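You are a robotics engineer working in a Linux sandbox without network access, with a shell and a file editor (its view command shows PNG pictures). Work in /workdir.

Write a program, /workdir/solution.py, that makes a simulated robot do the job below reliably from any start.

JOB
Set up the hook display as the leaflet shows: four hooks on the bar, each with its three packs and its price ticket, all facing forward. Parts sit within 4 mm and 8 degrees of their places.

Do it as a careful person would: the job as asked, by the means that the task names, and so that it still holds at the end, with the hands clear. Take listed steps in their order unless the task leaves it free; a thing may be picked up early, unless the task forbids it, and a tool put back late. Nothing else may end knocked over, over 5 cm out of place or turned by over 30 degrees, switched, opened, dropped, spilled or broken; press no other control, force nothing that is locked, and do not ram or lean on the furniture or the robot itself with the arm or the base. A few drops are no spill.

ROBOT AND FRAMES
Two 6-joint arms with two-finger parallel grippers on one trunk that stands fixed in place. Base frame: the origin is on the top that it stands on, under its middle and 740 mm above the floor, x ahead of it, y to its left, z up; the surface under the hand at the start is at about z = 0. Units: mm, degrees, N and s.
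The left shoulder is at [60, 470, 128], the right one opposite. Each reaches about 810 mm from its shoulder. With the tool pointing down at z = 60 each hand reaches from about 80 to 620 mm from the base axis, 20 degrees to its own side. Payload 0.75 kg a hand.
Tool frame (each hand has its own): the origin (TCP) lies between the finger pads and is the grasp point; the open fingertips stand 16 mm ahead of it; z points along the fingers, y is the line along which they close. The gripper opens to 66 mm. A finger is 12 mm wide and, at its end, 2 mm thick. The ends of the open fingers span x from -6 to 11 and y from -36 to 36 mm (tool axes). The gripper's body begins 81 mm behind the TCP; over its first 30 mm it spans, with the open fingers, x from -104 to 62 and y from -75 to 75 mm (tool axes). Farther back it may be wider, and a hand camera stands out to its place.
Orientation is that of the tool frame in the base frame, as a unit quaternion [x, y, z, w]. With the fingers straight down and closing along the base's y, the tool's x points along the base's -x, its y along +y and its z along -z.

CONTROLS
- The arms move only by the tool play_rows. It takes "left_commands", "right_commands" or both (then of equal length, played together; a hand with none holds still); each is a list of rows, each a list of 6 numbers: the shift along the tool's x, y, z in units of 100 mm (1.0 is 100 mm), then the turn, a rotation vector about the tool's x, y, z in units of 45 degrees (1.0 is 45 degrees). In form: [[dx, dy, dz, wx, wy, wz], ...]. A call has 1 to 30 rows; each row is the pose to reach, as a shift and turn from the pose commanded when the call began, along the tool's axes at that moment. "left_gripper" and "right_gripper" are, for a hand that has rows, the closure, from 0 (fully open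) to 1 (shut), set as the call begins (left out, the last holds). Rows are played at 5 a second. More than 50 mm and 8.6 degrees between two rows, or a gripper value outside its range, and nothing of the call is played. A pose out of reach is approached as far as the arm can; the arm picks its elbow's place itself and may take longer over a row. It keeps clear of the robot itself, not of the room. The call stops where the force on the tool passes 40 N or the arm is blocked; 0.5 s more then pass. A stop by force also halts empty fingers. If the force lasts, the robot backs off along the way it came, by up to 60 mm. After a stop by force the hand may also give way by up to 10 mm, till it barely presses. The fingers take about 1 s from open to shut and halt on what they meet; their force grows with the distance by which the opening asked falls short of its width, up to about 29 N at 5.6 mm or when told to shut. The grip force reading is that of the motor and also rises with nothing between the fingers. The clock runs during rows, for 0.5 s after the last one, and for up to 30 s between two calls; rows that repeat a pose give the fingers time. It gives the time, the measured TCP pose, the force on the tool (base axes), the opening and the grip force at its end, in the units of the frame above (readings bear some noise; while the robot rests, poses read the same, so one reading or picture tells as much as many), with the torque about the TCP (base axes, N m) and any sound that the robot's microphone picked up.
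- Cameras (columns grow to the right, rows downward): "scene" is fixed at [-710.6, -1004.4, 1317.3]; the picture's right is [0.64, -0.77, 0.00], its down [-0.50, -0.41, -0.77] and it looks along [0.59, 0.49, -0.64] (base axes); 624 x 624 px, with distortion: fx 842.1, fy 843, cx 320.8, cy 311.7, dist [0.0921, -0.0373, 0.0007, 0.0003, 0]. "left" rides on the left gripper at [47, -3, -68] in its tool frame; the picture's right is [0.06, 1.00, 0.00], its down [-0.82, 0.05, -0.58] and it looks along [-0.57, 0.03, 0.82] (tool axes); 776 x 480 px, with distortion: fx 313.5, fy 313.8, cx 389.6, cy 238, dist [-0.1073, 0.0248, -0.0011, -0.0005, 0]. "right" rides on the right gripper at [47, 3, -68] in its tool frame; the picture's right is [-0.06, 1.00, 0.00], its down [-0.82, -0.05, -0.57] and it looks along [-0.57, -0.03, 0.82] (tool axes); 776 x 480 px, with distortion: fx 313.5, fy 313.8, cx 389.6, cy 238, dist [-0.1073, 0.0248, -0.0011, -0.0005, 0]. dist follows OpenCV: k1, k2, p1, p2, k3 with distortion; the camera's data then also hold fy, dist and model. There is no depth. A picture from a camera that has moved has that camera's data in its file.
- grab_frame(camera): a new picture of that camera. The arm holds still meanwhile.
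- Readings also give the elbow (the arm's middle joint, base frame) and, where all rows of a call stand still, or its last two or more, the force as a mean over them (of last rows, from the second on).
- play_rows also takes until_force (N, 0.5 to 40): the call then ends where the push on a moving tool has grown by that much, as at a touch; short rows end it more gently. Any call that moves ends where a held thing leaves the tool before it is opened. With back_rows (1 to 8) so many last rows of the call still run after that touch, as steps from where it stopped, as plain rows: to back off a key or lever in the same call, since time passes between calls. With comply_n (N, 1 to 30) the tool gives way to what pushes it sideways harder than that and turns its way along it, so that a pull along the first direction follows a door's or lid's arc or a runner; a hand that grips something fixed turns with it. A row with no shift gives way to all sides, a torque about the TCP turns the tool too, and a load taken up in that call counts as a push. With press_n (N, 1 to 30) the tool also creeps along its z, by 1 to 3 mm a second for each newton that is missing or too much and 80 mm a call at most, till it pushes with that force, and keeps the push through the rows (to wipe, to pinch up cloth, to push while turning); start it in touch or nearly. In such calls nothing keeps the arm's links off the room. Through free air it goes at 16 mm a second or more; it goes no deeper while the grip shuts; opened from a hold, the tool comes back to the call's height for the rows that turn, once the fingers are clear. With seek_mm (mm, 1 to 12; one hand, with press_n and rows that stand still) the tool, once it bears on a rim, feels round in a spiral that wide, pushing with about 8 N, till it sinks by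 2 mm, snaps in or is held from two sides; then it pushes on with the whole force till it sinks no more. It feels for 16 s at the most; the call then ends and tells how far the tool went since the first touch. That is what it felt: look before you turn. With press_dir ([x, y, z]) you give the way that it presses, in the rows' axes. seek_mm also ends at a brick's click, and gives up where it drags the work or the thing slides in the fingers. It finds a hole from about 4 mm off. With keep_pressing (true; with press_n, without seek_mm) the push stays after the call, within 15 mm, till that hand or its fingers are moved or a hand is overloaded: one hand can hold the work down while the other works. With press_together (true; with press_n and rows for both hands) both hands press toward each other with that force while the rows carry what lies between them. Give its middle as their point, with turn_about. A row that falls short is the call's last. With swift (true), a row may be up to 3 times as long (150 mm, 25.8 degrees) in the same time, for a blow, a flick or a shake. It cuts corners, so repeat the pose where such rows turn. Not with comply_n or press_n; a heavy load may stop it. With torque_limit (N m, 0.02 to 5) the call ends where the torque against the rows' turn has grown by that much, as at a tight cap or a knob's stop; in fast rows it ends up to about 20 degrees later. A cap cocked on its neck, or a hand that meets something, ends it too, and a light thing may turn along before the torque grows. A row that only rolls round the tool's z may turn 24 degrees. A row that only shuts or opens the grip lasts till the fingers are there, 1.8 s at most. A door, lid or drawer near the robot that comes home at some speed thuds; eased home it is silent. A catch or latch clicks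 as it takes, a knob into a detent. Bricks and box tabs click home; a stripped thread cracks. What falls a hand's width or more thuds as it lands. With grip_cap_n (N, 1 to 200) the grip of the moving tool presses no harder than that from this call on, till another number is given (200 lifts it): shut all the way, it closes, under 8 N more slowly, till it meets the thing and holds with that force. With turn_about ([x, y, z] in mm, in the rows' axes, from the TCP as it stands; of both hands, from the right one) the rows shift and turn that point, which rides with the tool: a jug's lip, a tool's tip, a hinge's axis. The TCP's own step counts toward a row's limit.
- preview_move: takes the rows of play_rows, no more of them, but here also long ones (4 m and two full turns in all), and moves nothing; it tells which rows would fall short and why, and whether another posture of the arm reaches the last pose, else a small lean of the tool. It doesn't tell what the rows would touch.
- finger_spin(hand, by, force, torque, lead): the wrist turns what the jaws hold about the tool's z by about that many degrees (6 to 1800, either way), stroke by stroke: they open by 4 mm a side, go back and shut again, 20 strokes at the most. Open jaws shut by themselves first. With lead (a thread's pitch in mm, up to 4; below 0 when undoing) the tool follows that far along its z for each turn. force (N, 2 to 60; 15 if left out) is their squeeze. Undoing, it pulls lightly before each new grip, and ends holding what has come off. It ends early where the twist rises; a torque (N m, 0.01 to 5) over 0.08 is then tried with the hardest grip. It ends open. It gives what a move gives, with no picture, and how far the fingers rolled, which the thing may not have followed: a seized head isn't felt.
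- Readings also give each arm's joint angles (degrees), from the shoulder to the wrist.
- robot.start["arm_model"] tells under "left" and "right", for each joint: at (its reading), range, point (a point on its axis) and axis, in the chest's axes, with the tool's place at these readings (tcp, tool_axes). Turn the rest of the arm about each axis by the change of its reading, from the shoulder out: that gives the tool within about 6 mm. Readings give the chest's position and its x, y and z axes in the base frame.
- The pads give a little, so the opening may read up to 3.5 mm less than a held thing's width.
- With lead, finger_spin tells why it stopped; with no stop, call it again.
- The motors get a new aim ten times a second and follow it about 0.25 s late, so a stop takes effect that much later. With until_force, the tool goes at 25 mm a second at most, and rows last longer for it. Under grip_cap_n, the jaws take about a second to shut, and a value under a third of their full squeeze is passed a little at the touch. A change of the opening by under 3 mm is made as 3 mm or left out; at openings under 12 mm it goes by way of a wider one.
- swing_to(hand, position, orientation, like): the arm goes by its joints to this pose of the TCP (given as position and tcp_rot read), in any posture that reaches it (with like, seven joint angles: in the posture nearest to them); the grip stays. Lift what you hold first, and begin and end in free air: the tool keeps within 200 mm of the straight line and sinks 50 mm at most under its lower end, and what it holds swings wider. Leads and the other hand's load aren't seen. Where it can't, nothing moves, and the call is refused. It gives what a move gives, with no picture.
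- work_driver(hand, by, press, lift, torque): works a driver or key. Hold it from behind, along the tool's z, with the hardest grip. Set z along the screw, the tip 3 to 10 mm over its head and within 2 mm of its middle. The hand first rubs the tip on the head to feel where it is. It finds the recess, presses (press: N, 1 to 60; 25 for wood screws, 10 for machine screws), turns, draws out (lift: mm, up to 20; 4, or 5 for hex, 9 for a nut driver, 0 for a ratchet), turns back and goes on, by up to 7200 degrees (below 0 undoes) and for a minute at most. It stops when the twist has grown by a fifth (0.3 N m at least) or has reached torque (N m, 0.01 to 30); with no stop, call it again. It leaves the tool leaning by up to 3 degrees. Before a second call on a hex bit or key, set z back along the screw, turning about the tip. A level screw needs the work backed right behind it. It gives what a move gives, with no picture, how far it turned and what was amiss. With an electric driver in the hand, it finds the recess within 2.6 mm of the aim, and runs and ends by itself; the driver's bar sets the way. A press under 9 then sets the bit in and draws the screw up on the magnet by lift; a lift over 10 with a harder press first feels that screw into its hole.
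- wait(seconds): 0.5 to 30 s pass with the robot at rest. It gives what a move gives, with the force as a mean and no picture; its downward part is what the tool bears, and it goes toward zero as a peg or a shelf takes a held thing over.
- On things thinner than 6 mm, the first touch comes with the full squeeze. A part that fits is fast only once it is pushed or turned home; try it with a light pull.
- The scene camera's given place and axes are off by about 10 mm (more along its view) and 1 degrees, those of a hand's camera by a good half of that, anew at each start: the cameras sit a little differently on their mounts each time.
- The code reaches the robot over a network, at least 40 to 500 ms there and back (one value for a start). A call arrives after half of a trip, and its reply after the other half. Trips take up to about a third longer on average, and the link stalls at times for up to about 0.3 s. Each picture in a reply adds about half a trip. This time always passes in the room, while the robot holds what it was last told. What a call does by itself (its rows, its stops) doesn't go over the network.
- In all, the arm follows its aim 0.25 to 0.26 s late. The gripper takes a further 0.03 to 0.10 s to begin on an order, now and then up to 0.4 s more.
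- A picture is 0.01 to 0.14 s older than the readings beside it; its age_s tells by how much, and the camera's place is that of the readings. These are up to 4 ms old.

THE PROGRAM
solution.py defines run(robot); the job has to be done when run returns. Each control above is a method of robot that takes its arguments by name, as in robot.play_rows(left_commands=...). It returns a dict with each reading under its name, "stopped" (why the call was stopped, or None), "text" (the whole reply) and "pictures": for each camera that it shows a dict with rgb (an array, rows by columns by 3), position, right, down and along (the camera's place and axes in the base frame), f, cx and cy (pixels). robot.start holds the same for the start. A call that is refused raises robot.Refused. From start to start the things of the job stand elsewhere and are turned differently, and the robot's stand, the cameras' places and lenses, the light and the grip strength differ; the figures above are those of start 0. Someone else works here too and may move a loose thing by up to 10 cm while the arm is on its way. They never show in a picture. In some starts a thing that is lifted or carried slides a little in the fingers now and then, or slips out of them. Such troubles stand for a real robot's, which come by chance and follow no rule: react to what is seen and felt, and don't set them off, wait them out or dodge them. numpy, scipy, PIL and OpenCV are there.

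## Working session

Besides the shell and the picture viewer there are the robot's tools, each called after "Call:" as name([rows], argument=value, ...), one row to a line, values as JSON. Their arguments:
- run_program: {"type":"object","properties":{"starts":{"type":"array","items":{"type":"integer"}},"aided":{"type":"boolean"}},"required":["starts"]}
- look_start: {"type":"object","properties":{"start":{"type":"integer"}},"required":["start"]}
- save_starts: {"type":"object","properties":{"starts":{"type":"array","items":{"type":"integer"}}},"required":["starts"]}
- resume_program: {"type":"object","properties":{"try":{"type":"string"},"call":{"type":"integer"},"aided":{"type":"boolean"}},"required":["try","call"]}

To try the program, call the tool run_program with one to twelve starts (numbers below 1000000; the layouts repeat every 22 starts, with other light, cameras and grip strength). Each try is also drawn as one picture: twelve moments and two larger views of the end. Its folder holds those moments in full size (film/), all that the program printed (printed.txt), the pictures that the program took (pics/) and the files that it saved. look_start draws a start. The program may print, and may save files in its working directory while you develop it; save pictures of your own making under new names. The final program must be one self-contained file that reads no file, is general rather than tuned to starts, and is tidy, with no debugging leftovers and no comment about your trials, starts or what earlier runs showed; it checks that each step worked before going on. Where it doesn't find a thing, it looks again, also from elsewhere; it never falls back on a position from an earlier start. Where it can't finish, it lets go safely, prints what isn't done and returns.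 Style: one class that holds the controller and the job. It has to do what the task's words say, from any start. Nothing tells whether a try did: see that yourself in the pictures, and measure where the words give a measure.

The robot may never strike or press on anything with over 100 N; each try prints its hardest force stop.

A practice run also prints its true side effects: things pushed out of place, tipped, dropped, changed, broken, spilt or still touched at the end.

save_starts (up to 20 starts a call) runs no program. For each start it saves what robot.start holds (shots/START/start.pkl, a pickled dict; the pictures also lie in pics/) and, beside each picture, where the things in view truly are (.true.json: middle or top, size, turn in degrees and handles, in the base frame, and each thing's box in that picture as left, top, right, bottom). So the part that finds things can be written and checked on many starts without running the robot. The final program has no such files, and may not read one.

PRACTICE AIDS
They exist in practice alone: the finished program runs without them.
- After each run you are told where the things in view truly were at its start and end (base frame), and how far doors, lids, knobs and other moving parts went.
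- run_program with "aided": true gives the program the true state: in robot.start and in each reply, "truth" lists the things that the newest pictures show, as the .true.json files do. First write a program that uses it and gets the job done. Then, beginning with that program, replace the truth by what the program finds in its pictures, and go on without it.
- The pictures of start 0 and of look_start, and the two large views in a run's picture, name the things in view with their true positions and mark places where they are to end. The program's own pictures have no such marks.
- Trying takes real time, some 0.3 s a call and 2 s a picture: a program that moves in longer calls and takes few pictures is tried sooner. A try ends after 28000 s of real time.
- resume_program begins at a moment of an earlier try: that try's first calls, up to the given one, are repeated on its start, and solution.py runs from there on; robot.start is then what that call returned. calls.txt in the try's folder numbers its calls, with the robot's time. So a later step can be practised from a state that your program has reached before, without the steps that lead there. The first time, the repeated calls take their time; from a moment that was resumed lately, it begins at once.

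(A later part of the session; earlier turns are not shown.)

```bash
cd /workdir && cat src/a_geometry.py src/b_arm.py
```

```text
"""Sets up the hook display: four hooks on the bar, three packs on each, and the price tickets.

Units are mm, degrees and N. A pose is a 4 x 4 matrix. The frame of every part is the one it has
on the finished display: x away from the robot, y to the left, z up.
"""
import collections
import copy
import functools
import itertools
import math

import cv2
import numpy as np
from scipy.sparse.csgraph import dijkstra
from scipy.spatial.transform import Rotation

X, Y, Z = np.eye(3)
JOINT_AXES = np.array([Z, Y, Y, Z, Y, Z])


# ---------------------------------------------------------------------------------------- poses

def unit(v):
    return v / (np.linalg.norm(v, axis=-1, keepdims=True) + 1e-12)


def turn(vector):
    """Rotation matrix of a rotation vector in degrees."""
    return cv2.Rodrigues(np.radians(np.asarray(vector, float)))[0]


def turn_of(matrix):
    """Rotation vector of a rotation matrix, in degrees."""
    return Rotation.from_matrix(matrix[:3, :3]).as_rotvec(degrees=True)


def pose(place=(0, 0, 0), rotation=None):
    out = np.eye(4)
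    out[:3, 3] = place
    if rotation is not None:
        out[:3, :3] = rotation
    return out


def inverse(p):
    return pose(-p[:3, :3].T @ p[:3, 3], p[:3, :3].T)


def apply(p, points):
    return np.asarray(points, float) @ p[:3, :3].T + p[:3, 3]


def shifted(p, by):
    return pose(p[:3, 3] + by, p[:3, :3])


def nudged(p, step, pivot):
    """The pose shifted by step[:3] and turned by step[3:] about a pivot, all in outer axes."""
    rotation = turn(step[3:])
    return pose(rotation @ (p[:3, 3] - pivot) + pivot + step[:3], rotation @ p[:3, :3])


def difference(a, b, point=(0, 0, 0)):
    """Shift of a point that rides on the pose, and turn, that lead from b to a."""
    return np.r_[apply(a, point) - apply(b, point), turn_of(a[:3, :3] @ b[:3, :3].T)]


def leverage(away):
    """How such a step moves what lies some way from its pivot."""
    return np.block([[np.eye(3), np.radians(np.cross(np.eye(3), away)).T], [np.zeros((3, 3)), np.eye(3)]])


def between(a, b, share):
    step = difference(b, a) * share
    return nudged(a, step, a[:3, 3])


def stepped(poses, spacing):
    """Poses along the straight lines through some poses, no farther apart than the spacing."""
    out = [poses[0]]
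    for a, b in zip(poses, poses[1:]):
        count = int(np.linalg.norm(difference(b, a) * [1, 1, 1, 3, 3, 3]) / spacing) + 1
        out += [between(a, b, (k + 1) / count) for k in range(count)]
    return out


def angle(u, v):
    return np.degrees(np.arccos(np.clip(np.dot(unit(u), unit(v)), -1, 1)))


def wrap(degrees):
    return (degrees + 180) % 360 - 180


def bearing(v):
    return np.degrees(np.arctan2(v[1], v[0]))


def pointing(heading, tilt=0.0):
    """Tool axes with the camera looking toward a heading and the fingers leaning that way."""
    return turn(Z * heading) @ turn(Y * -tilt) @ np.diag([-1.0, 1.0, -1.0])


# --------------------------------------------------------------------------------------- shapes

class Solid:
    """A convex solid between two polygons whose corners match."""

    def __init__(self, lower, upper, rounded=False):
        lower, upper = np.array(lower, float), np.array(upper, float)
        n = len(lower)
        self.corners = np.vstack([lower, upper])
        self.faces = [lower, upper] + [self.corners[[i, (i + 1) % n, (i + 1) % n + n, i + n]]
                                       for i in range(n)]
        planes = []
        for face in self.faces:
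            normal = unit(np.cross(face, np.roll(face, -1, 0)).sum(0))
            normal *= np.sign(normal @ (face.mean(0) - self.corners.mean(0)))
            planes.append(np.r_[normal, -(face @ normal).max()])
        self.planes = np.array(planes)
        self.edges = []
        for i in range(n):
            j = (i + 1) % n
            self.edges += [(i, j, 0, 2 + i, False), (i + n, j + n, 1, 2 + i, False),
                           (j, j + n, 2 + i, 2 + j, rounded)]


def prism(outline, axis, low, high):
    """A polygon, given in the two other axes, drawn out along one axis."""
    outline = np.array(outline, float)
    return Solid(np.insert(outline, axis, low, 1), np.insert(outline, axis, high, 1))


def block(x, y, z):
    return prism([(x[0], y[0]), (x[1], y[0]), (x[1], y[1]), (x[0], y[1])], 2, *z)


def rod(start, end, radius):
    start, end = np.array(start, float), np.array(end, float)
    along = unit(end - start)
    across = unit(np.cross(along, Y if abs(along[1]) < 0.9 else X))
    angles = (np.arange(12) + 0.5) * np.pi / 6
    ring = radius * (np.outer(np.cos(angles), across)
                     + np.outer(np.sin(angles), np.cross(along, across)))
    return Solid(start + ring, end + ring, rounded=True)


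class Shape:
    """A union of solids, with points sampled along the edges that a camera can see."""

    def __init__(self, solids, spacing=1.0):
        self.solids, self.spacing = solids, spacing
        self.may_graze = False  # the table
        self.corners = np.vstack([s.corners for s in solids])
        self.low, self.high = self.corners.min(0), self.corners.max(0)
        self.middle = (self.low + self.high) / 2
        self.radius = np.linalg.norm(self.high - self.middle)
        most = max(len(s.planes) for s in solids)
        self.planes = np.array([np.vstack([s.planes] + [s.planes[:1]] * (most - len(s.planes)))
                                for s in solids], np.float32)
        rows = []
        for solid in solids:
            for i, j, one, other, rounded in solid.edges:
                a, b = solid.corners[i], solid.corners[j]
                n = int(np.linalg.norm(b - a) / spacing + 0.63)
                if n:
                    fixed = np.r_[unit(b - a), solid.planes[one, :3], solid.planes[other, :3], rounded]
                    rows.append(np.c_[a + np.outer((np.arange(n) + 0.5) / n, b - a),
                                      np.tile(fixed, (n, 1))])
        rows = np.vstack(rows)
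        self.points, self.along = rows[:, :3], rows[:, 3:6]
        self.sides, self.rounded = rows[:, 6:12].reshape(-1, 2, 3), rows[:, 12] > 0
        self.rank = np.arange(len(rows)) * 0.6180339887 % 1
        filled = np.zeros(len(rows))
        across = np.cross(self.along, self.sides[:, 0])
        for a in (np.arange(24) + 0.5) * np.pi / 12:
            filled += self.distance(self.points + 0.1 * (np.cos(a) * self.sides[:, 0]
                                                         + np.sin(a) * across)) < 0
        self.real = np.where(self.rounded, filled < 13, (filled != 12) & (filled < 24))
        self.probes = np.vstack([self.corners, self.points[self.real & (self.rank * 4 < spacing)]])

    def skin(self, count):
        """About so many points spread over the surface, and their normals."""
        triangles = [(face[0], a - face[0], b - face[0], plane[:3]) for solid in self.solids
                     for face, plane in zip(solid.faces, solid.planes) for a, b in zip(face[1:], face[2:])]
        corner, u, v, normals = np.array(triangles).transpose(1, 0, 2)
        areas = np.cumsum(np.linalg.norm(np.cross(u, v), axis=1))
        k = np.searchsorted(areas, (np.arange(count) + 0.5) / count * areas[-1])
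        shares = np.outer(np.arange(count), [0.7548777, 0.5698403]) % 1
        shares = np.where(shares.sum(1, keepdims=True) > 1, 1 - shares, shares)
        points = corner[k] + u[k] * shares[:, :1] + v[k] * shares[:, 1:]
        outside = self.distance(points + 0.2 * normals[k]) > 0
        return points[outside], normals[k][outside]

    def distance(self, points):
        """A lower bound of the distance from the shape; below zero inside it."""
        points = np.asarray(points, np.float32)
        return (self.planes[:, :, :3] @ points.T + self.planes[:, :, 3:]).max(1).min(0)

    def hides(self, eye, points, margin):
        """Which points lie behind the shape, grown by a margin, as seen from the eye."""
        start = (self.planes[:, :, :3] @ eye.astype(np.float32) + self.planes[:, :, 3] - margin)[:, :, None]
        rate = self.planes[:, :, :3] @ (points - eye).astype(np.float32).T
        with np.errstate(divide='ignore', invalid='ignore'):
            at = -start / rate
        enter = np.where(rate < 0, at, 0).max(1)
        leave = np.where(rate >= 0, at, 1).min(1)
        return (np.maximum(enter, 0) < np.minimum(leave, 1)).any(0)


def gap(a, at_a, b, at_b, enough):
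    """A lower bound of the distance between two placed shapes, or enough if it is more."""
    relative = inverse(at_b) @ at_a
    for probes, shape in ((apply(relative, a.probes), b), (apply(inverse(relative), b.probes), a)):
        reach = max(enough, 0)
        near = ((probes > shape.low - reach) & (probes < shape.high + reach)).all(1)
        if near.any():
            enough = min(enough, float(shape.distance(probes[near]).min()))
    return enough


def grounded(shape, rotation):
    """The pose of a shape, so turned, that touches the table."""
    return pose(Z * -(shape.corners @ rotation[2]).min(), rotation)


def lowest(placed):
    """The height of the lowest corner of some (shape, pose) pairs."""
    return min((shape.corners @ at[2, :3]).min() + at[2, 3] for shape, at in placed)


class Body:
    """A shape at a pose. With a spread (mm and degrees, base axes) a fit may move it."""

    def __init__(self, shape, at):
        self.shape, self.pose = shape, at
        self.pivot = shape.middle
        self.anchor, self.spread = at, None

    @property
    def middle(self):
        return apply(self.pose, self.shape.middle)

    def loosen(self, spread, anchor=None):
        self.anchor = self.pose if anchor is None else anchor
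        self.spread = np.array(spread, float)
        return self


class Room:
    """The table and some bodies on it, as things to keep clear of."""

    def __init__(self, bodies):
        self.bodies = [(body.shape, body.pose, body) for body in bodies]
        corners = [apply(body.pose, body.shape.corners) for body in bodies]
        self.low = np.reshape([c.min(0) for c in corners], (-1, 3))
        self.high = np.reshape([c.max(0) for c in corners], (-1, 3))

    def gaps(self, placed, enough):
        """Yields (distance, body) for all that is nearer than enough; None stands for the table."""
        for shape, at in placed:
            corners = apply(at, shape.corners)
            low, high = corners.min(0), corners.max(0)
            height = 4 * low[2] + 6 if shape.may_graze else low[2]
            if height < enough:
                yield height, None
            for k in np.flatnonzero(((low - enough < self.high) & (high + enough > self.low)).all(1)):
                distance = gap(shape, at, *self.bodies[k][:2], enough)
                if distance < enough:
                    yield distance, self.bodies[k][2]

    def clearance(self, placed, enough):
        return min((distance for distance, _ in self.gaps(placed, enough)), default=enough)

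    def clear(self, placed, needed):
        return next(self.gaps(placed, needed), None) is None


# ----------------------------------------------------------------------------------------- arms

class Estimate:
    """Unknown numbers that are learnt from linear measurements (a Kalman filter)."""

    def __init__(self, value, spread):
        self.value, self.doubt = np.array(value, float), np.diag(np.square(spread, dtype=float))

    def learn(self, slopes, measured, noise):
        gain = np.linalg.solve(slopes @ self.doubt @ slopes.T + noise, slopes @ self.doubt).T
        self.value = self.value + gain @ (measured - slopes @ self.value)
        self.doubt = self.doubt - gain @ slopes @ self.doubt


def camera_pose(picture):
    """The pose of a hand's camera, turned so that its picture is upright."""
    axes = np.array([picture['right'], picture['down'], picture['along']]).T * [-1, -1, 1]
    return pose(picture['position'], Rotation.from_matrix(axes).as_matrix())


class Arm:
    """What is known of one arm: kinematics, errors of its readings, friction, camera and load.

    Its joints are waist, shoulder, elbow, forearm roll, wrist pitch and wrist roll.
    """

    def __init__(self, name, start):
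        model = start['arm_model'][name]
        chest = np.array(start['chest position'])
        self.name = name
        self.shoulder, elbow, wrist = np.array(model['point'])[[1, 3, 5]] + chest
        self.side = np.sign(self.shoulder[1])
        self.upper, self.fore = np.linalg.norm(elbow - self.shoulder), np.linalg.norm(wrist - elbow)
        self.hand = np.linalg.norm(model['tcp'] + chest - wrist)
        self.note(start)
        crook = self.angles[1] - model['at'][1]
        self.limits = (np.array(model['range'], float)[[0, 1, 3, 4, 5, 6]] + [11, -11]
                       + np.array([0, crook, -crook, 0, 0, 0])[:, None])
        self.limits[1, 1] += 8
        self.limits[2, 0], self.limits[4, 0] = 9, 14
        self.errors = Estimate(np.zeros(21), [1, 1, 1.5, 3, 3, 3, 0.5, 0.5, 0.5,
                                              3, 3, 3, 0.6, 0.6, 0.6, 7, 7, 3, 0.3, 0.3, 0.3])
        self.residue = np.zeros(6), np.zeros(6)
        self.lag = Estimate(np.r_[np.zeros(6), 0, 1, 0.5, 0.5, 0.2, 0, 0.28, 0.18, 0.4, 0.1, 0.1, 0.27,
                                  0, 0.44, 0, 0.1, 0, 0, np.zeros(6)],
                            np.repeat([0.15, 0.2, 0.08, 0.05, 0], 6))
        self.lose_aim()
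        self.stated_mount = inverse(self.read) @ camera_pose(start['pictures'][name])
        self.mount = self.stated_mount
        self.parked = self.joints(pose((260, self.side * 480, 330), pointing(0, 10)))
        self.away = False  # from that parking place
        self.view = None  # its latest picture
        self.load, self.grip = None, None  # the part that it holds, and how

    def note(self, reply):
        self.read = pose(reply[self.name + '_position'],
                         Rotation.from_quat(reply[self.name + '_tcp_rot']).as_matrix())
        self.width = reply[self.name + '_gripper_width']

    def joints(self, tool):
        """Joint angles with the elbow up and the wrist bent down; out of reach, a straight arm."""
        wrist = tool[:3, 3] - tool[:3, 2] * self.hand - self.shoulder
        cosine = (wrist @ wrist - self.upper ** 2 - self.fore ** 2) / (2 * self.upper * self.fore)
        bend = math.acos(min(max(cosine, -1), 1))
        waist = math.atan2(wrist[1], wrist[0])
        lean = (math.atan2(math.hypot(wrist[0], wrist[1]), wrist[2])
                - math.atan2(self.fore * math.sin(bend), self.upper + self.fore * math.cos(bend)))
        cw, sw, cp, sp = math.cos(waist), math.sin(waist), math.cos(lean + bend), math.sin(lean + bend)
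        local = np.array([[cp * cw, cp * sw, -sp], [-sw, cw, 0], [sp * cw, sp * sw, cp]]) @ tool[:3, :3]
        return np.degrees([waist, lean, bend, math.atan2(local[1, 2], local[0, 2]),
                           math.acos(min(max(local[2, 2], -1), 1)), math.atan2(local[2, 1], -local[2, 0])])

    def frames(self, joints):
        """The pose of each link, at its near end, and that of the tool."""
        frames, at = [], pose(self.shoulder)
        for axis, by, length in zip(JOINT_AXES, joints, (0, self.upper, self.fore, 0, self.hand, 0)):
            frames.append(at @ pose(rotation=turn(axis * by)))
            at = shifted(frames[-1], frames[-1][:3, 2] * length)
        return np.array(frames)

    def slack(self, joints):
        """Degrees to the nearest end of a joint's range."""
        return min((joints - self.limits[:, 0]).min(), (self.limits[:, 1] - joints).min())

    def levers(self, joints):
        """How the tool moves for a degree of each joint, and a measure of each joint's load."""
        frames = self.frames(joints)
        points, axes = frames[:, :3, 3], np.einsum('kij,kj->ki', frames[:, :3, :3], JOINT_AXES)
        masses = np.array([(points[1] + points[2]) / 2, (points[2] + points[4]) / 2, (points[4] + points[5]) / 2])
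        carried = np.array([[1, 1, 1], [1, 1, 1], [0, 1, 1], [0, 0, 1], [0, 0, 1], [0, 0, 0]])
        moments = np.cross(carried @ masses - carried.sum(1)[:, None] * points, -Z)
        return (np.vstack([np.radians(np.cross(axes, points[5] - points)).T, axes.T]),
                (moments * axes).sum(1) / [800, 800, 400, 100, 100, 100])

    def error_slopes(self, read):
        """How joint offsets, sag, and offsets of tool and base would move the tool."""
        levers, loads = self.levers(self.joints(read))
        return np.hstack([levers, (levers * loads)[:, [1, 2, 4]], np.kron(np.eye(2), read[:3, :3]),
                          leverage(read[:3, 3] - self.shoulder)])

    def error(self, read):
        joints, rest = self.residue
        fading = np.exp(-np.sum((self.joints(read) - joints) ** 2) / (2 * 35 ** 2))
        return self.error_slopes(read) @ self.errors.value + rest * fading

    def truly(self, read):
        return nudged(read, self.error(read), read[:3, 3])

    def reading_for(self, tool):
        read = tool
        for _ in range(3):
            read = nudged(tool, -self.error(read), tool[:3, 3])
        return read

    @property
    def tool(self):
        return self.truly(self.read)

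    @property
    def angles(self):
        return self.joints(self.read)

    def calibrate(self, tool, doubt):
        """Learns from the tool's true pose, as a picture showed it."""
        slopes, measured = self.error_slopes(self.read), difference(tool, self.read)
        self.errors.learn(slopes, measured, 4 * doubt + np.diag([0.8] * 3 + [0.15] * 3) ** 2)
        self.residue = self.angles, measured - slopes @ self.errors.value

    def lag_slopes(self, joints, ways):
        """Terms of the angle between each joint and its command after a move these ways: offset,
        sag, friction, and friction under load."""
        loads = self.levers(joints)[1]
        return np.hstack([np.diag(term) for term in (np.ones(6), loads, -ways, -ways * abs(loads))])

    def command(self, joints, ways):
        """The pose to command so that the joints, in spite of sag and friction, get there."""
        return self.frames(joints - self.lag_slopes(joints, ways) @ self.lag.value[:-6])[5]

    def learn_lag(self, ways):
        """Learns those terms from where a move ended, and the error of the commanded pose as tracked here."""
        joints = self.angles
        levers, surprise = self.levers(joints)[0], difference(self.command(joints, ways), self.aim)
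        slopes = np.hstack([levers @ self.lag_slopes(joints, ways), leverage(self.read[:3, 3] - self.aim_pivot)])
        rounding = np.diag([0.3] * 3 + [0.06] * 3) ** 2
        stray = levers.T @ np.linalg.solve(levers @ levers.T + 20 * rounding, surprise)
        noise = np.where(ways != 0, 0.18, 0.8) ** 2 * (1 + (stray / 0.5) ** 2)
        self.lag.doubt[:6, :6] += np.eye(6) * 0.02 ** 2
        self.lag.learn(slopes, slopes @ self.lag.value + surprise, levers * noise @ levers.T + rounding)
        self.aim = nudged(self.aim, self.lag.value[-6:], self.aim_pivot)
        self.lag.value[-6:] = 0

    def lose_aim(self):
        """Guesses the commanded pose anew, as at the start or after a call was cut short."""
        self.aim_pivot = self.read[:3, 3]
        self.lag.doubt[-6:], self.lag.doubt[:, -6:] = 0, 0
        self.lag.doubt[-6:, -6:] = np.diag([4, 4, 5, 0.7, 0.7, 0.5]) ** 2
        self.aim = self.command(self.angles, np.zeros(6))

    def reach(self, tool, slack=-1.0):
        """The joint readings that bring the tool truly to a pose, or None."""
        joints = self.joints(self.reading_for(tool))
        return joints if self.slack(joints) >= slack else None

    def links(self, tool, width):
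        """The shapes of the fingers and of the hand, then of the four links behind it, with their poses."""
        return hand(tool, width) + list(zip((WRIST, CUFF, FOREARM, UPPER_ARM), self.frames(self.joints(tool))[4:0:-1]))

    def laden(self, joints):
        """The same at some joint readings, with the fingers as they are now, led by the load."""
        tool = self.truly(self.frames(joints)[5])
        load = [(self.load.shape, tool @ inverse(self.grip.tool))] if self.load else []
        return load + self.links(tool, self.width)

    def bodies(self):
        return [Body(*link) for link in self.laden(self.angles)]
```

```bash
cd /workdir && cat src/b_things.py
```

```text
# --------------------------------------------------------------------------------------- things

COLOURS = ('green', 'blue', 'red', 'yellow')  # from left to right on the leaflet
NOTCHES = (135, 45, -45, -135)  # along the bar, from its middle
PACK_SIZES = {'green': (50, 104), 'blue': (46, 124), 'red': (44, 134), 'yellow': (48, 114)}
HUES = {  # middle and span of the hue; least saturation where it is vivid, and where it has a sheen
    'green': (83, 23, 0.33, 0.24), 'blue': (214, 15, 0.23, 0.19),
    'red': (4, 16, 0.33, 0.24), 'yellow': (44, 10, 0.55, 0.3)}
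PACK_PLACES = (17, 45, 73)  # of each pack's middle, in front of its hook's plate
HALF_TURN = pose(rotation=turn(Z * 180))
TOLERANCE = (4, 8)  # mm and degrees
BAR_TOP = 205.0
FIRM = 2  # grips that cost less than this are good enough to fit a part
HEADROOM = 150.0  # no loose thing is as tall as this
HANG = 21.3  # from the middle of the prong down to the carton that hangs on it
PLATE = 8.2  # from the middle of a hook's head to its front
PRONG = np.array([(-PLATE, 0, -17.2), (-96.7, 0, -14.3), (-108.3, 0, -9.6)])  # root, bend and tip


def on_prong(ahead):
    """The middle of the prong, so far in front of the plate."""
    return PRONG[0] + unit(PRONG[1] - PRONG[0]) * ahead


def stand_shape():
    """Origin: on the table under the middle of the bar."""
    top = BAR_TOP
    solids = [prism([(-5, 173), (5, 173), (5, top - 3), (2.5, top), (-2.5, top), (-5, top - 3)], 1, -190.5, 190.5),
              block((13, 18), (-190.5, 190.5), (2.5, 182.4))]
    for s in (1, -1):
        solids += [block((-9.7, 20), (s * 190.5, s * 205.5), (2.5, 208.1)),
                   block((-135.5, 35.4), (s * 183, s * 213.6), (0, 2.5))]
        solids += [prism([(y + s * 16.9, top), (y + s * 24, top), (y + s * 21.5, top + 4.9),
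                          (y + s * 19.4, top + 4.9)], 0, -5, 5) for y in NOTCHES]
    return Shape(solids, 1.0)


def rail_shape():
    solids = [block((-5, 5), (-120.5, 120.5), (43, 71.8))]
    for s in (1, -1):
        solids += [block((-7.7, 7.7), (s * 120.5, s * 129.6), (2.5, 78)),
                   block((-30.3, 30.3), (s * 112.8, s * 137.1), (0, 2.5))]
    return Shape(solids, 1.5)


def leaflet_shape():
    """Origin: the middle of its lower edge. Only its front is used to find it."""
    shape = Shape([prism([(0, 2), (190, 0), (152, 264)], 1, -215, 215)], 1.5)
    shape.real &= shape.points @ (264, 0, -152) < 1
    return shape


def hook_shape():
    """Origin: the middle of the seat that rests on the bar."""
    wide = (-15, 15)
    return Shape([block((-PLATE, -5.5), wide, (-30, 0)),
                  prism([(5.5, 0), (PLATE, 0), (PLATE, -16.2), (7.3, -16.2), (5.5, -13.7)], 1, *wide),
                  block((-PLATE, -2), wide, (0, 16)), block((2, PLATE), wide, (0, 16)),
                  block((-2, 2), (10.7, 15), (0, 16)), block((-2, 2), (-15, -10.7), (0, 16)),
                  block((-2, 2), (-10.7, 10.7), (0, 2)),
                  rod(PRONG[0], PRONG[1] - X / 2, 2.5), rod(PRONG[1], PRONG[2], 2.5)], 0.7)


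def pack_shape(width, height):
    """Origin: the middle of the carton's top, where the tab with the hole stands."""
    solids = [block((-13, 13), (-width / 2, width / 2), (32.3 - height, 0)), block((-1, 1), (-8, 8), (0, 6))]
    for s in (1, -1):
        solids += [block((-1, 1), (s * 8, s * (width / 2 - 2)), (0, 32.3)),
                   prism([(0, 25), (s * 8, 17), (s * 8, 32.3), (0, 32.3)], 0, -1, 1)]
    return Shape(solids, 0.8)


def ticket_shape():
    """Origin: the middle of the card's lower edge, where the stem begins."""
    return Shape([block((-1.5, 1.5), (-31, 31), (0, 33)), block((-1.5, 1.5), (-10, 10), (-13, 0))], 0.7)


def finger_shape(side):
    """One finger in tool axes, with its pad at y = 0."""
    rings = np.array([[(-2.5, 0, 16), (7.5, 0, 16), (7.5, 1.5, 16), (-2.5, 1.5, 16)],
                      [(-14.8, 3.4, -18.5), (14.1, 3.8, -18.5), (14.4, 16.9, -18.5), (-14.8, 16.9, -18.5)],
                      [(-28, 6, -54), (28, 5, -54), (28, 26, -54), (-28, 26, -54)],
                      [(-24, 6, -81), (24, 5, -81), (24, 28, -81), (-24, 28, -81)]]) * [1, side, 1]
    shape = Shape([Solid(a, b) for a, b in zip(rings, rings[1:])], 0.5)
    shape.real &= shape.points[:, 2] > -17
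    shape.may_graze = True
    return shape


def fingers(width):
    return [(FINGERS[side], pose(Y * side * width / 2)) for side in (1, -1)]


def hand(tool, width):
    return [(shape, tool @ at) for shape, at in fingers(width)] + [(HAND, tool)]


STAND, HOOK = stand_shape(), hook_shape()
FIXTURES = {  # each with the place, from the stand, near which it is looked for, and how widely
    'rail': (rail_shape(), (50, 385, 0), 6), 'rack': (Shape([block((-50, 50), (-85, 85), (0, 15.7))], 1), (5, -365, 0), 6),
    'leaflet': (leaflet_shape(), (85, -410, 0), 18)}
RACK_SOCKETS = [(x, y, 17) for x in (-28, 28) for y in (-48, 48)]
TABLE = np.array([(-500, -650), (300, 650)])  # its corners, from the stand
DISPLAY = Shape([block((-112, 10), (-162, 162), (60, 225))], 4)  # the space that hooks and packs will fill
WALL = Shape([block((300, 340), (-900, 900), (0, 700))], 50)
MAST = Shape([rod((-10, 0, 0), (-10, 0, 95), 58), rod((0, 0, 80), (-170, 0, 640), 42)], 6)
SOCKET = Shape([rod((0, 0, 0), (0, 0, 14), 112), rod((0, 0, 0), (0, 0, 170), 74),
                block((-190, 0), (-70, 70), (0, 60))], 6)
FINGERTIP = np.array([2.5, 0, 16])  # its middle, in tool axes
FINGERS = {side: finger_shape(side) for side in (1, -1)}
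YOKE = Shape([block((-26, 26), (-77, 77), (-108, -80))], 4)
HAND = Shape(YOKE.solids + [block((-40, 38), (-28, 28), (-100, -81)), block((36, 66), (-15, 15), (-96, -63)),
                            block((-107, -36), (-26, 26), (-146, -96)), block((-41, 22), (-28, 28), (-140, -100))], 4)
SPINE = Shape([block((-3, 3), (-3, 3), (-200, 10))], 4)  # the hand's middle line
WRIST = Shape([block((-41, 19), (-30, 30), (22, 62)), block((-20, 20), (-32, 32), (-26, 22))], 4)
CUFF = Shape([block((-23, 23), (-43, 27), (-113, -42)), block((-22, 22), (-28, 28), (-42, 20))], 4)
FOREARM = Shape([block((-18, 18), (-18, 18), (40, 187)), block((-32, 32), (-42, 42), (-30, 40))], 4)
UPPER_ARM = Shape([rod((0, 0, 140), (0, 0, 320), 42)], 8)


class Grip:
    """A way to hold a part: the tool's pose in the part's frame, and the width between the pads.
    Fingers that meet the part askew may turn it square as they close, which gives the other pose."""

    def __init__(self, tip, axes, width, cost, skew=(0, 0, 0), hold=None, shares=None):
        self.hold, self.shares = hold, shares  # what it was made from, unless it is a usual one
        self.tool = pose(tip - axes @ FINGERTIP, axes)
        self.other = nudged(self.tool, np.r_[0, 0, 0, skew], tip)
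        self.skew, self.cost = np.linalg.norm(skew), cost
        slant = math.radians(min(self.skew, 60))
        self.width = width / math.cos(slant) + 14 * math.tan(slant)
        self.opening = min(self.width + (13 if hold else 22), 66)
        self.least = max(width - 4.5, 0.3 * width)  # below this reading the fingers are empty

    def suits(self, other):
        """Whether one hand can hold the part in this way while the other holds it in that."""
        room = Room([Body(*link) for link in hand(shifted(self.tool, Z * 1000), self.opening)])
        return room.clear(hand(shifted(other.tool, Z * 1000), other.opening), 9)

    def closed(self, miss, width):
        """The grip as it is once the fingers, which missed their aim a little, have shut to a width."""
        grip = copy.copy(self)
        if width < (self.least + self.width) / 2:
            grip.tool, grip.other = self.other, self.tool
        grip.tool, grip.width = grip.tool @ inverse(pose(miss[:3, 3] * [1, 0, 1], turn(turn_of(miss) * Y))), width
        return grip


def fan(centre, depth, closing, width, cost, angles, straight=-Z):
    """Grips that close along one axis and come from several directions, the camera either side."""
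    grips = []
    for a, side in itertools.product(angles, (1, -1)):
        approach = turn(closing * -a) @ straight
        axes = np.array([np.cross(closing * side, approach), closing * side, approach]).T
        grips.append(Grip(centre + approach * depth, axes, width, cost + 0.2 * (side < 0) + min(abs(a - 10), 90) / 60))
    return grips


class Hold(collections.namedtuple('Hold', 'low high normal width skew')):
    """Two opposite faces, or a rod along x if there is no normal, that fingers can pinch: the box
    where their tips may be, and how far askew they may come."""

    def grip(self, shares, axes):
        closing = axes[:, 1]
        if self.normal is None:
            tip, normal = self.low + (self.high - self.low) * shares[0] + 4 * axes[:, 2], unit(closing * [0, 1, 1])
        else:
            tip, normal = self.low + np.subtract(self.high, self.low) * shares, self.normal * np.sign(closing @ self.normal)
        skew = angle(closing, normal)
        return Grip(tip, axes, self.width, FIRM + 0.5 + skew / 20, unit(np.cross(closing, normal)) * skew, self, shares)


class Kind:
    """A kind of part: its looks, the ways it rests (upright first) and the ways to hold it, the point
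    of it that matters in fitting it, and the play (mm and degrees) that it has once it is fitted."""

    def __init__(self, name, colour, shape, rests, grips, holds, *, squeezes, point, play):
        self.name, self.colour, self.shape, self.holds = name, colour, shape, holds
        self.squeezes, self.point, self.play = squeezes, np.array(point, float), np.array(play)
        self.rests = np.array([grounded(shape, turn(Y * pitch) @ turn(X * roll)) for roll, pitch in rests])
        self.skin, self.normals = shape.skin(500)
        self.printed = np.zeros(len(self.skin), bool)
        real = np.flatnonzero(shape.real)
        self.sample = real[np.argsort(shape.rank[real])[:300 if colour is None else 130]]
        room = Room([Body(shape, pose(Z * 1000))])
        self.grips = [grip for grip in grips if room.clear(hand(shifted(grip.tool, Z * 1000), grip.opening), 4)]
        self.firm = [grip for grip in self.grips if grip.cost < FIRM]

    def squeeze(self, grip):
        """How hard the fingers may press: one force for a thin wall, one for anything else."""
        return self.squeezes[bool(grip.width > 6)]

    def __str__(self):
        return ' '.join(filter(None, (self.colour, self.name)))


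def hook_kind():
    around = range(-180, 180, 15)
    grips = (fan((0, 0, 12), 5.5, Y, 30, 0, range(-20, 56, 5)) + fan((0, 0, 5), 3, Y, 30, 0.5, around)
             + fan((0, 0, 6), 5, X, 2 * PLATE, 1, around))
    for a in range(0, 360, 30):
        grips += fan(on_prong(30), 6, turn(X * a) @ Y, 5.2, 2.5, (-30, 0, 30), turn(X * a) @ -Z)
    holds = [Hold((-3, 0, -9), (3, 0, 9), Y, 30, 14), Hold((0, -7, -9), (0, 7, 9), X, 2 * PLATE, 40),
             Hold(on_prong(12), PRONG[1], None, 5.2, 55), Hold(PRONG[1], PRONG[1:].mean(0), None, 5.2, 45)]
    return Kind('hook', None, HOOK, [(0, -8.7), (90, 0), (-90, 0), (0, 0), (180, -13), (0, 48)], grips, holds,
                squeezes=(200, 200), point=(0, 0, -12), play=(0.5, 2, 0.2, 0.3, 0.8, 1))


def pack_kind(colour):
    width, height = PACK_SIZES[colour]
    around, half = range(-120, 121, 15), width / 2
    grips = (fan((0, 0, -6), 8, Y, width, 0.3, range(-40, 41, 5)) + fan((0, 0, -16), 6, Y, width, 0, around)
             + fan((0, 0, -14), 8, X, 26, 1, around))
    for side in (1, -1):
        grips += fan((0, side * (half - 9), 26), 7, X, 2, 3, range(-60, 61, 15))
        grips += fan((0, side * (half - 10), -16), 6, X, 26, 1.2, [side * a for a in range(45, 121, 15)])
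    holds = [Hold((0, 9 - half, 8), (0, half - 9, 25), X, 2, 52), Hold((-5, 0, 42 - height), (5, 0, -9), Y, width, 12),
             Hold((0, 13 - half, 42 - height), (0, half - 13, -9), X, 26, 25)]
    kind = Kind('pack', colour, pack_shape(width, height), [(0, 0), (0, 90), (90, 0)], grips, holds,
                squeezes=(18, 12), point=Z * HANG, play=(3, 2, 0.6, 2, 0.6, 2))
    kind.printed = (abs(kind.normals[:, 0]) > 0.9) & (kind.skin[:, 2] < 0)
    return kind


def ticket_kind(colour):
    grips = [grip for y in (0, -17, 17) for grip in fan((0, y, 22), 8, X, 3, abs(y) / 40, range(-60, 61, 10))]
    for y, side, a in itertools.product((-22, 22), (1, -1), range(-60, 61, 15)):
        depth = (1.3 - 5 * abs(math.sin(math.radians(a)))) / math.cos(math.radians(a))
        grips += fan((0, y, 16.5), depth, Z, 33, 3 + abs(a) / 40, [a], X * side)
    holds = [Hold((0, -24, 6), (0, 24, 27), X, 3, 15)]
    kind = Kind('ticket', colour, ticket_shape(), [(0, 90)], grips, holds,
                squeezes=(200, 7), point=(0, 0, -13), play=(0.6, 1.5, 0.4, 0.6, 2, 2))
    kind.printed = (abs(kind.normals[:, 0]) > 0.9) & (kind.skin[:, 2] > 0)
    return kind


HOOKS = hook_kind()
PACKS = {colour: pack_kind(colour) for colour in COLOURS}
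TICKETS = {colour: ticket_kind(colour) for colour in COLOURS}
COUNTS = {HOOKS: 4, **{kind: 3 for kind in PACKS.values()}, **{kind: 1 for kind in TICKETS.values()}}


class Part(Body):
    """A hook, pack or ticket."""

    def __init__(self, kind, at):
        super().__init__(kind.shape, at)
        self.kind = kind
        self.slot = None  # its place on the display, once it is there
        self.front = 0.0  # evidence that the printed front is where its pose says
        self.nearest = np.inf  # distance of the picture that its pose comes from
        self.seen = -1  # number of the last picture that showed it
        self.doubt_left = 1.0  # falls as pictures bear it out
        self.reachable = False  # known to stay within reach while the display fills
        self.grips = []  # those found for where it is now, beyond the usual ones
        self.looks, self.moves, self.searches, self.failures = 0, 0, 0, 0

    def surroundings(self):
        """Some points just off its surface."""
        return apply(self.pose, (self.kind.skin + 2 * self.kind.normals)[::len(self.kind.skin) // 12])

    def leave(self, slot):
        """Notes that it was put down, in a slot or on the table."""
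        self.slot, self.nearest, self.reachable, self.grips, self.searches = slot, np.inf, False, [], 0
        self.moves += 1
        if slot:
            slot.part = self

    @property
    def placed(self):
        return self.slot is not None and self.slot.kind is self.kind and self.pose[0, 0] > 0

    @property
    def trusted(self):
        return self.doubt_left < 0.25 or self.looks > 4

    @property
    def unsure(self):
        return not self.trusted or self.kind.colour is not None and self.front < 0.6 and self.looks < 4


class Slot:
    """A place on the display. Those of packs and tickets belong to that of a hook."""

    def __init__(self, kind, place, name, hook=None):
        self.kind, self.name, self.hook = kind, name, hook
        self.place = np.array(place, float)  # for a hook on the table, else on the hook
        self.part = None
        self.failures, self.adjustments = 0, 0

    @property
    def filled(self):
        return self.part is not None and self.part.placed

    @property
    def nominal(self):
        return pose(self.place + (self.hook.place if self.hook else 0))

    def rest(self):
        """The pose in which its part comes to rest, on its hook as that now hangs."""
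        if self.hook is None:
            return pose(self.place + (-0.4, 0, 0), turn(Y * -1.9))
        at = (self.hook.part.pose if self.hook.part else self.hook.rest()) @ pose(self.place)
        return pose(np.r_[self.nominal[0, 3], at[1:3, 3]]) if self.kind.name == 'pack' else at

    def way(self):
        """The poses that a part passes on its way in."""
        if self.hook is None:
            return [pose(self.place + step) for step in ((-24, 0, 25), (-0.5, 0, 22), (0, 0, 0))]
        if self.kind.name == 'ticket':
            return [self.rest() @ pose(Z * rise) for rise in (30, 18, 0)]
        tip, bend = apply(self.hook.part.pose if self.hook.part else self.hook.rest(), [PRONG[2], PRONG[1]])
        end = self.rest()[:3, 3]
        return [pose(point) for point in (tip - (20, 0, 13), tip - Z * 13, bend - Z * 14, end + Z * 6, end + Z * 2)]

    def error(self):
        """Shift and turn of its part from where it belongs."""
        return difference(self.part.pose, self.nominal, self.kind.shape.middle)

    @property
    def done(self):
        return self.filled and (np.linalg.norm(self.error().reshape(2, 3), axis=1) < TOLERANCE).all()

    @property
    def astray(self):
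        """Whether its part sits so near the limits, or beyond, that it should be set right. A hook
        has to leave most of the tolerance to its packs."""
        if not self.filled:
            return False
        error = self.error()
        if self.kind is HOOKS:
            return abs(error[1]) > 1.1
        if self.kind.name == 'pack':
            return abs(error[0]) > 1 and np.linalg.norm(abs(error[:3]) + 0.8 * X) > TOLERANCE[0] - 0.3
        return np.linalg.norm(error[3:]) > TOLERANCE[1] - 1 or error[2] > 3


def display_slots(origin):
    """All places in the leaflet's steps: hooks, three rounds of packs, tickets."""
    hooks = [Slot(HOOKS, origin + (0, y, BAR_TOP), f'hook {k + 1}') for k, y in enumerate(NOTCHES)]
    steps = [[Slot(PACKS[colour], on_prong(ahead) - Z * HANG, f'{colour} pack {k + 1}', hook)
              for colour, hook in zip(COLOURS, hooks)] for k, ahead in enumerate(PACK_PLACES)]
    tickets = [Slot(TICKETS[colour], (0, 0, 16), f'{colour} ticket', hook) for colour, hook in zip(COLOURS, hooks)]
    return [hooks] + steps + [tickets]
```

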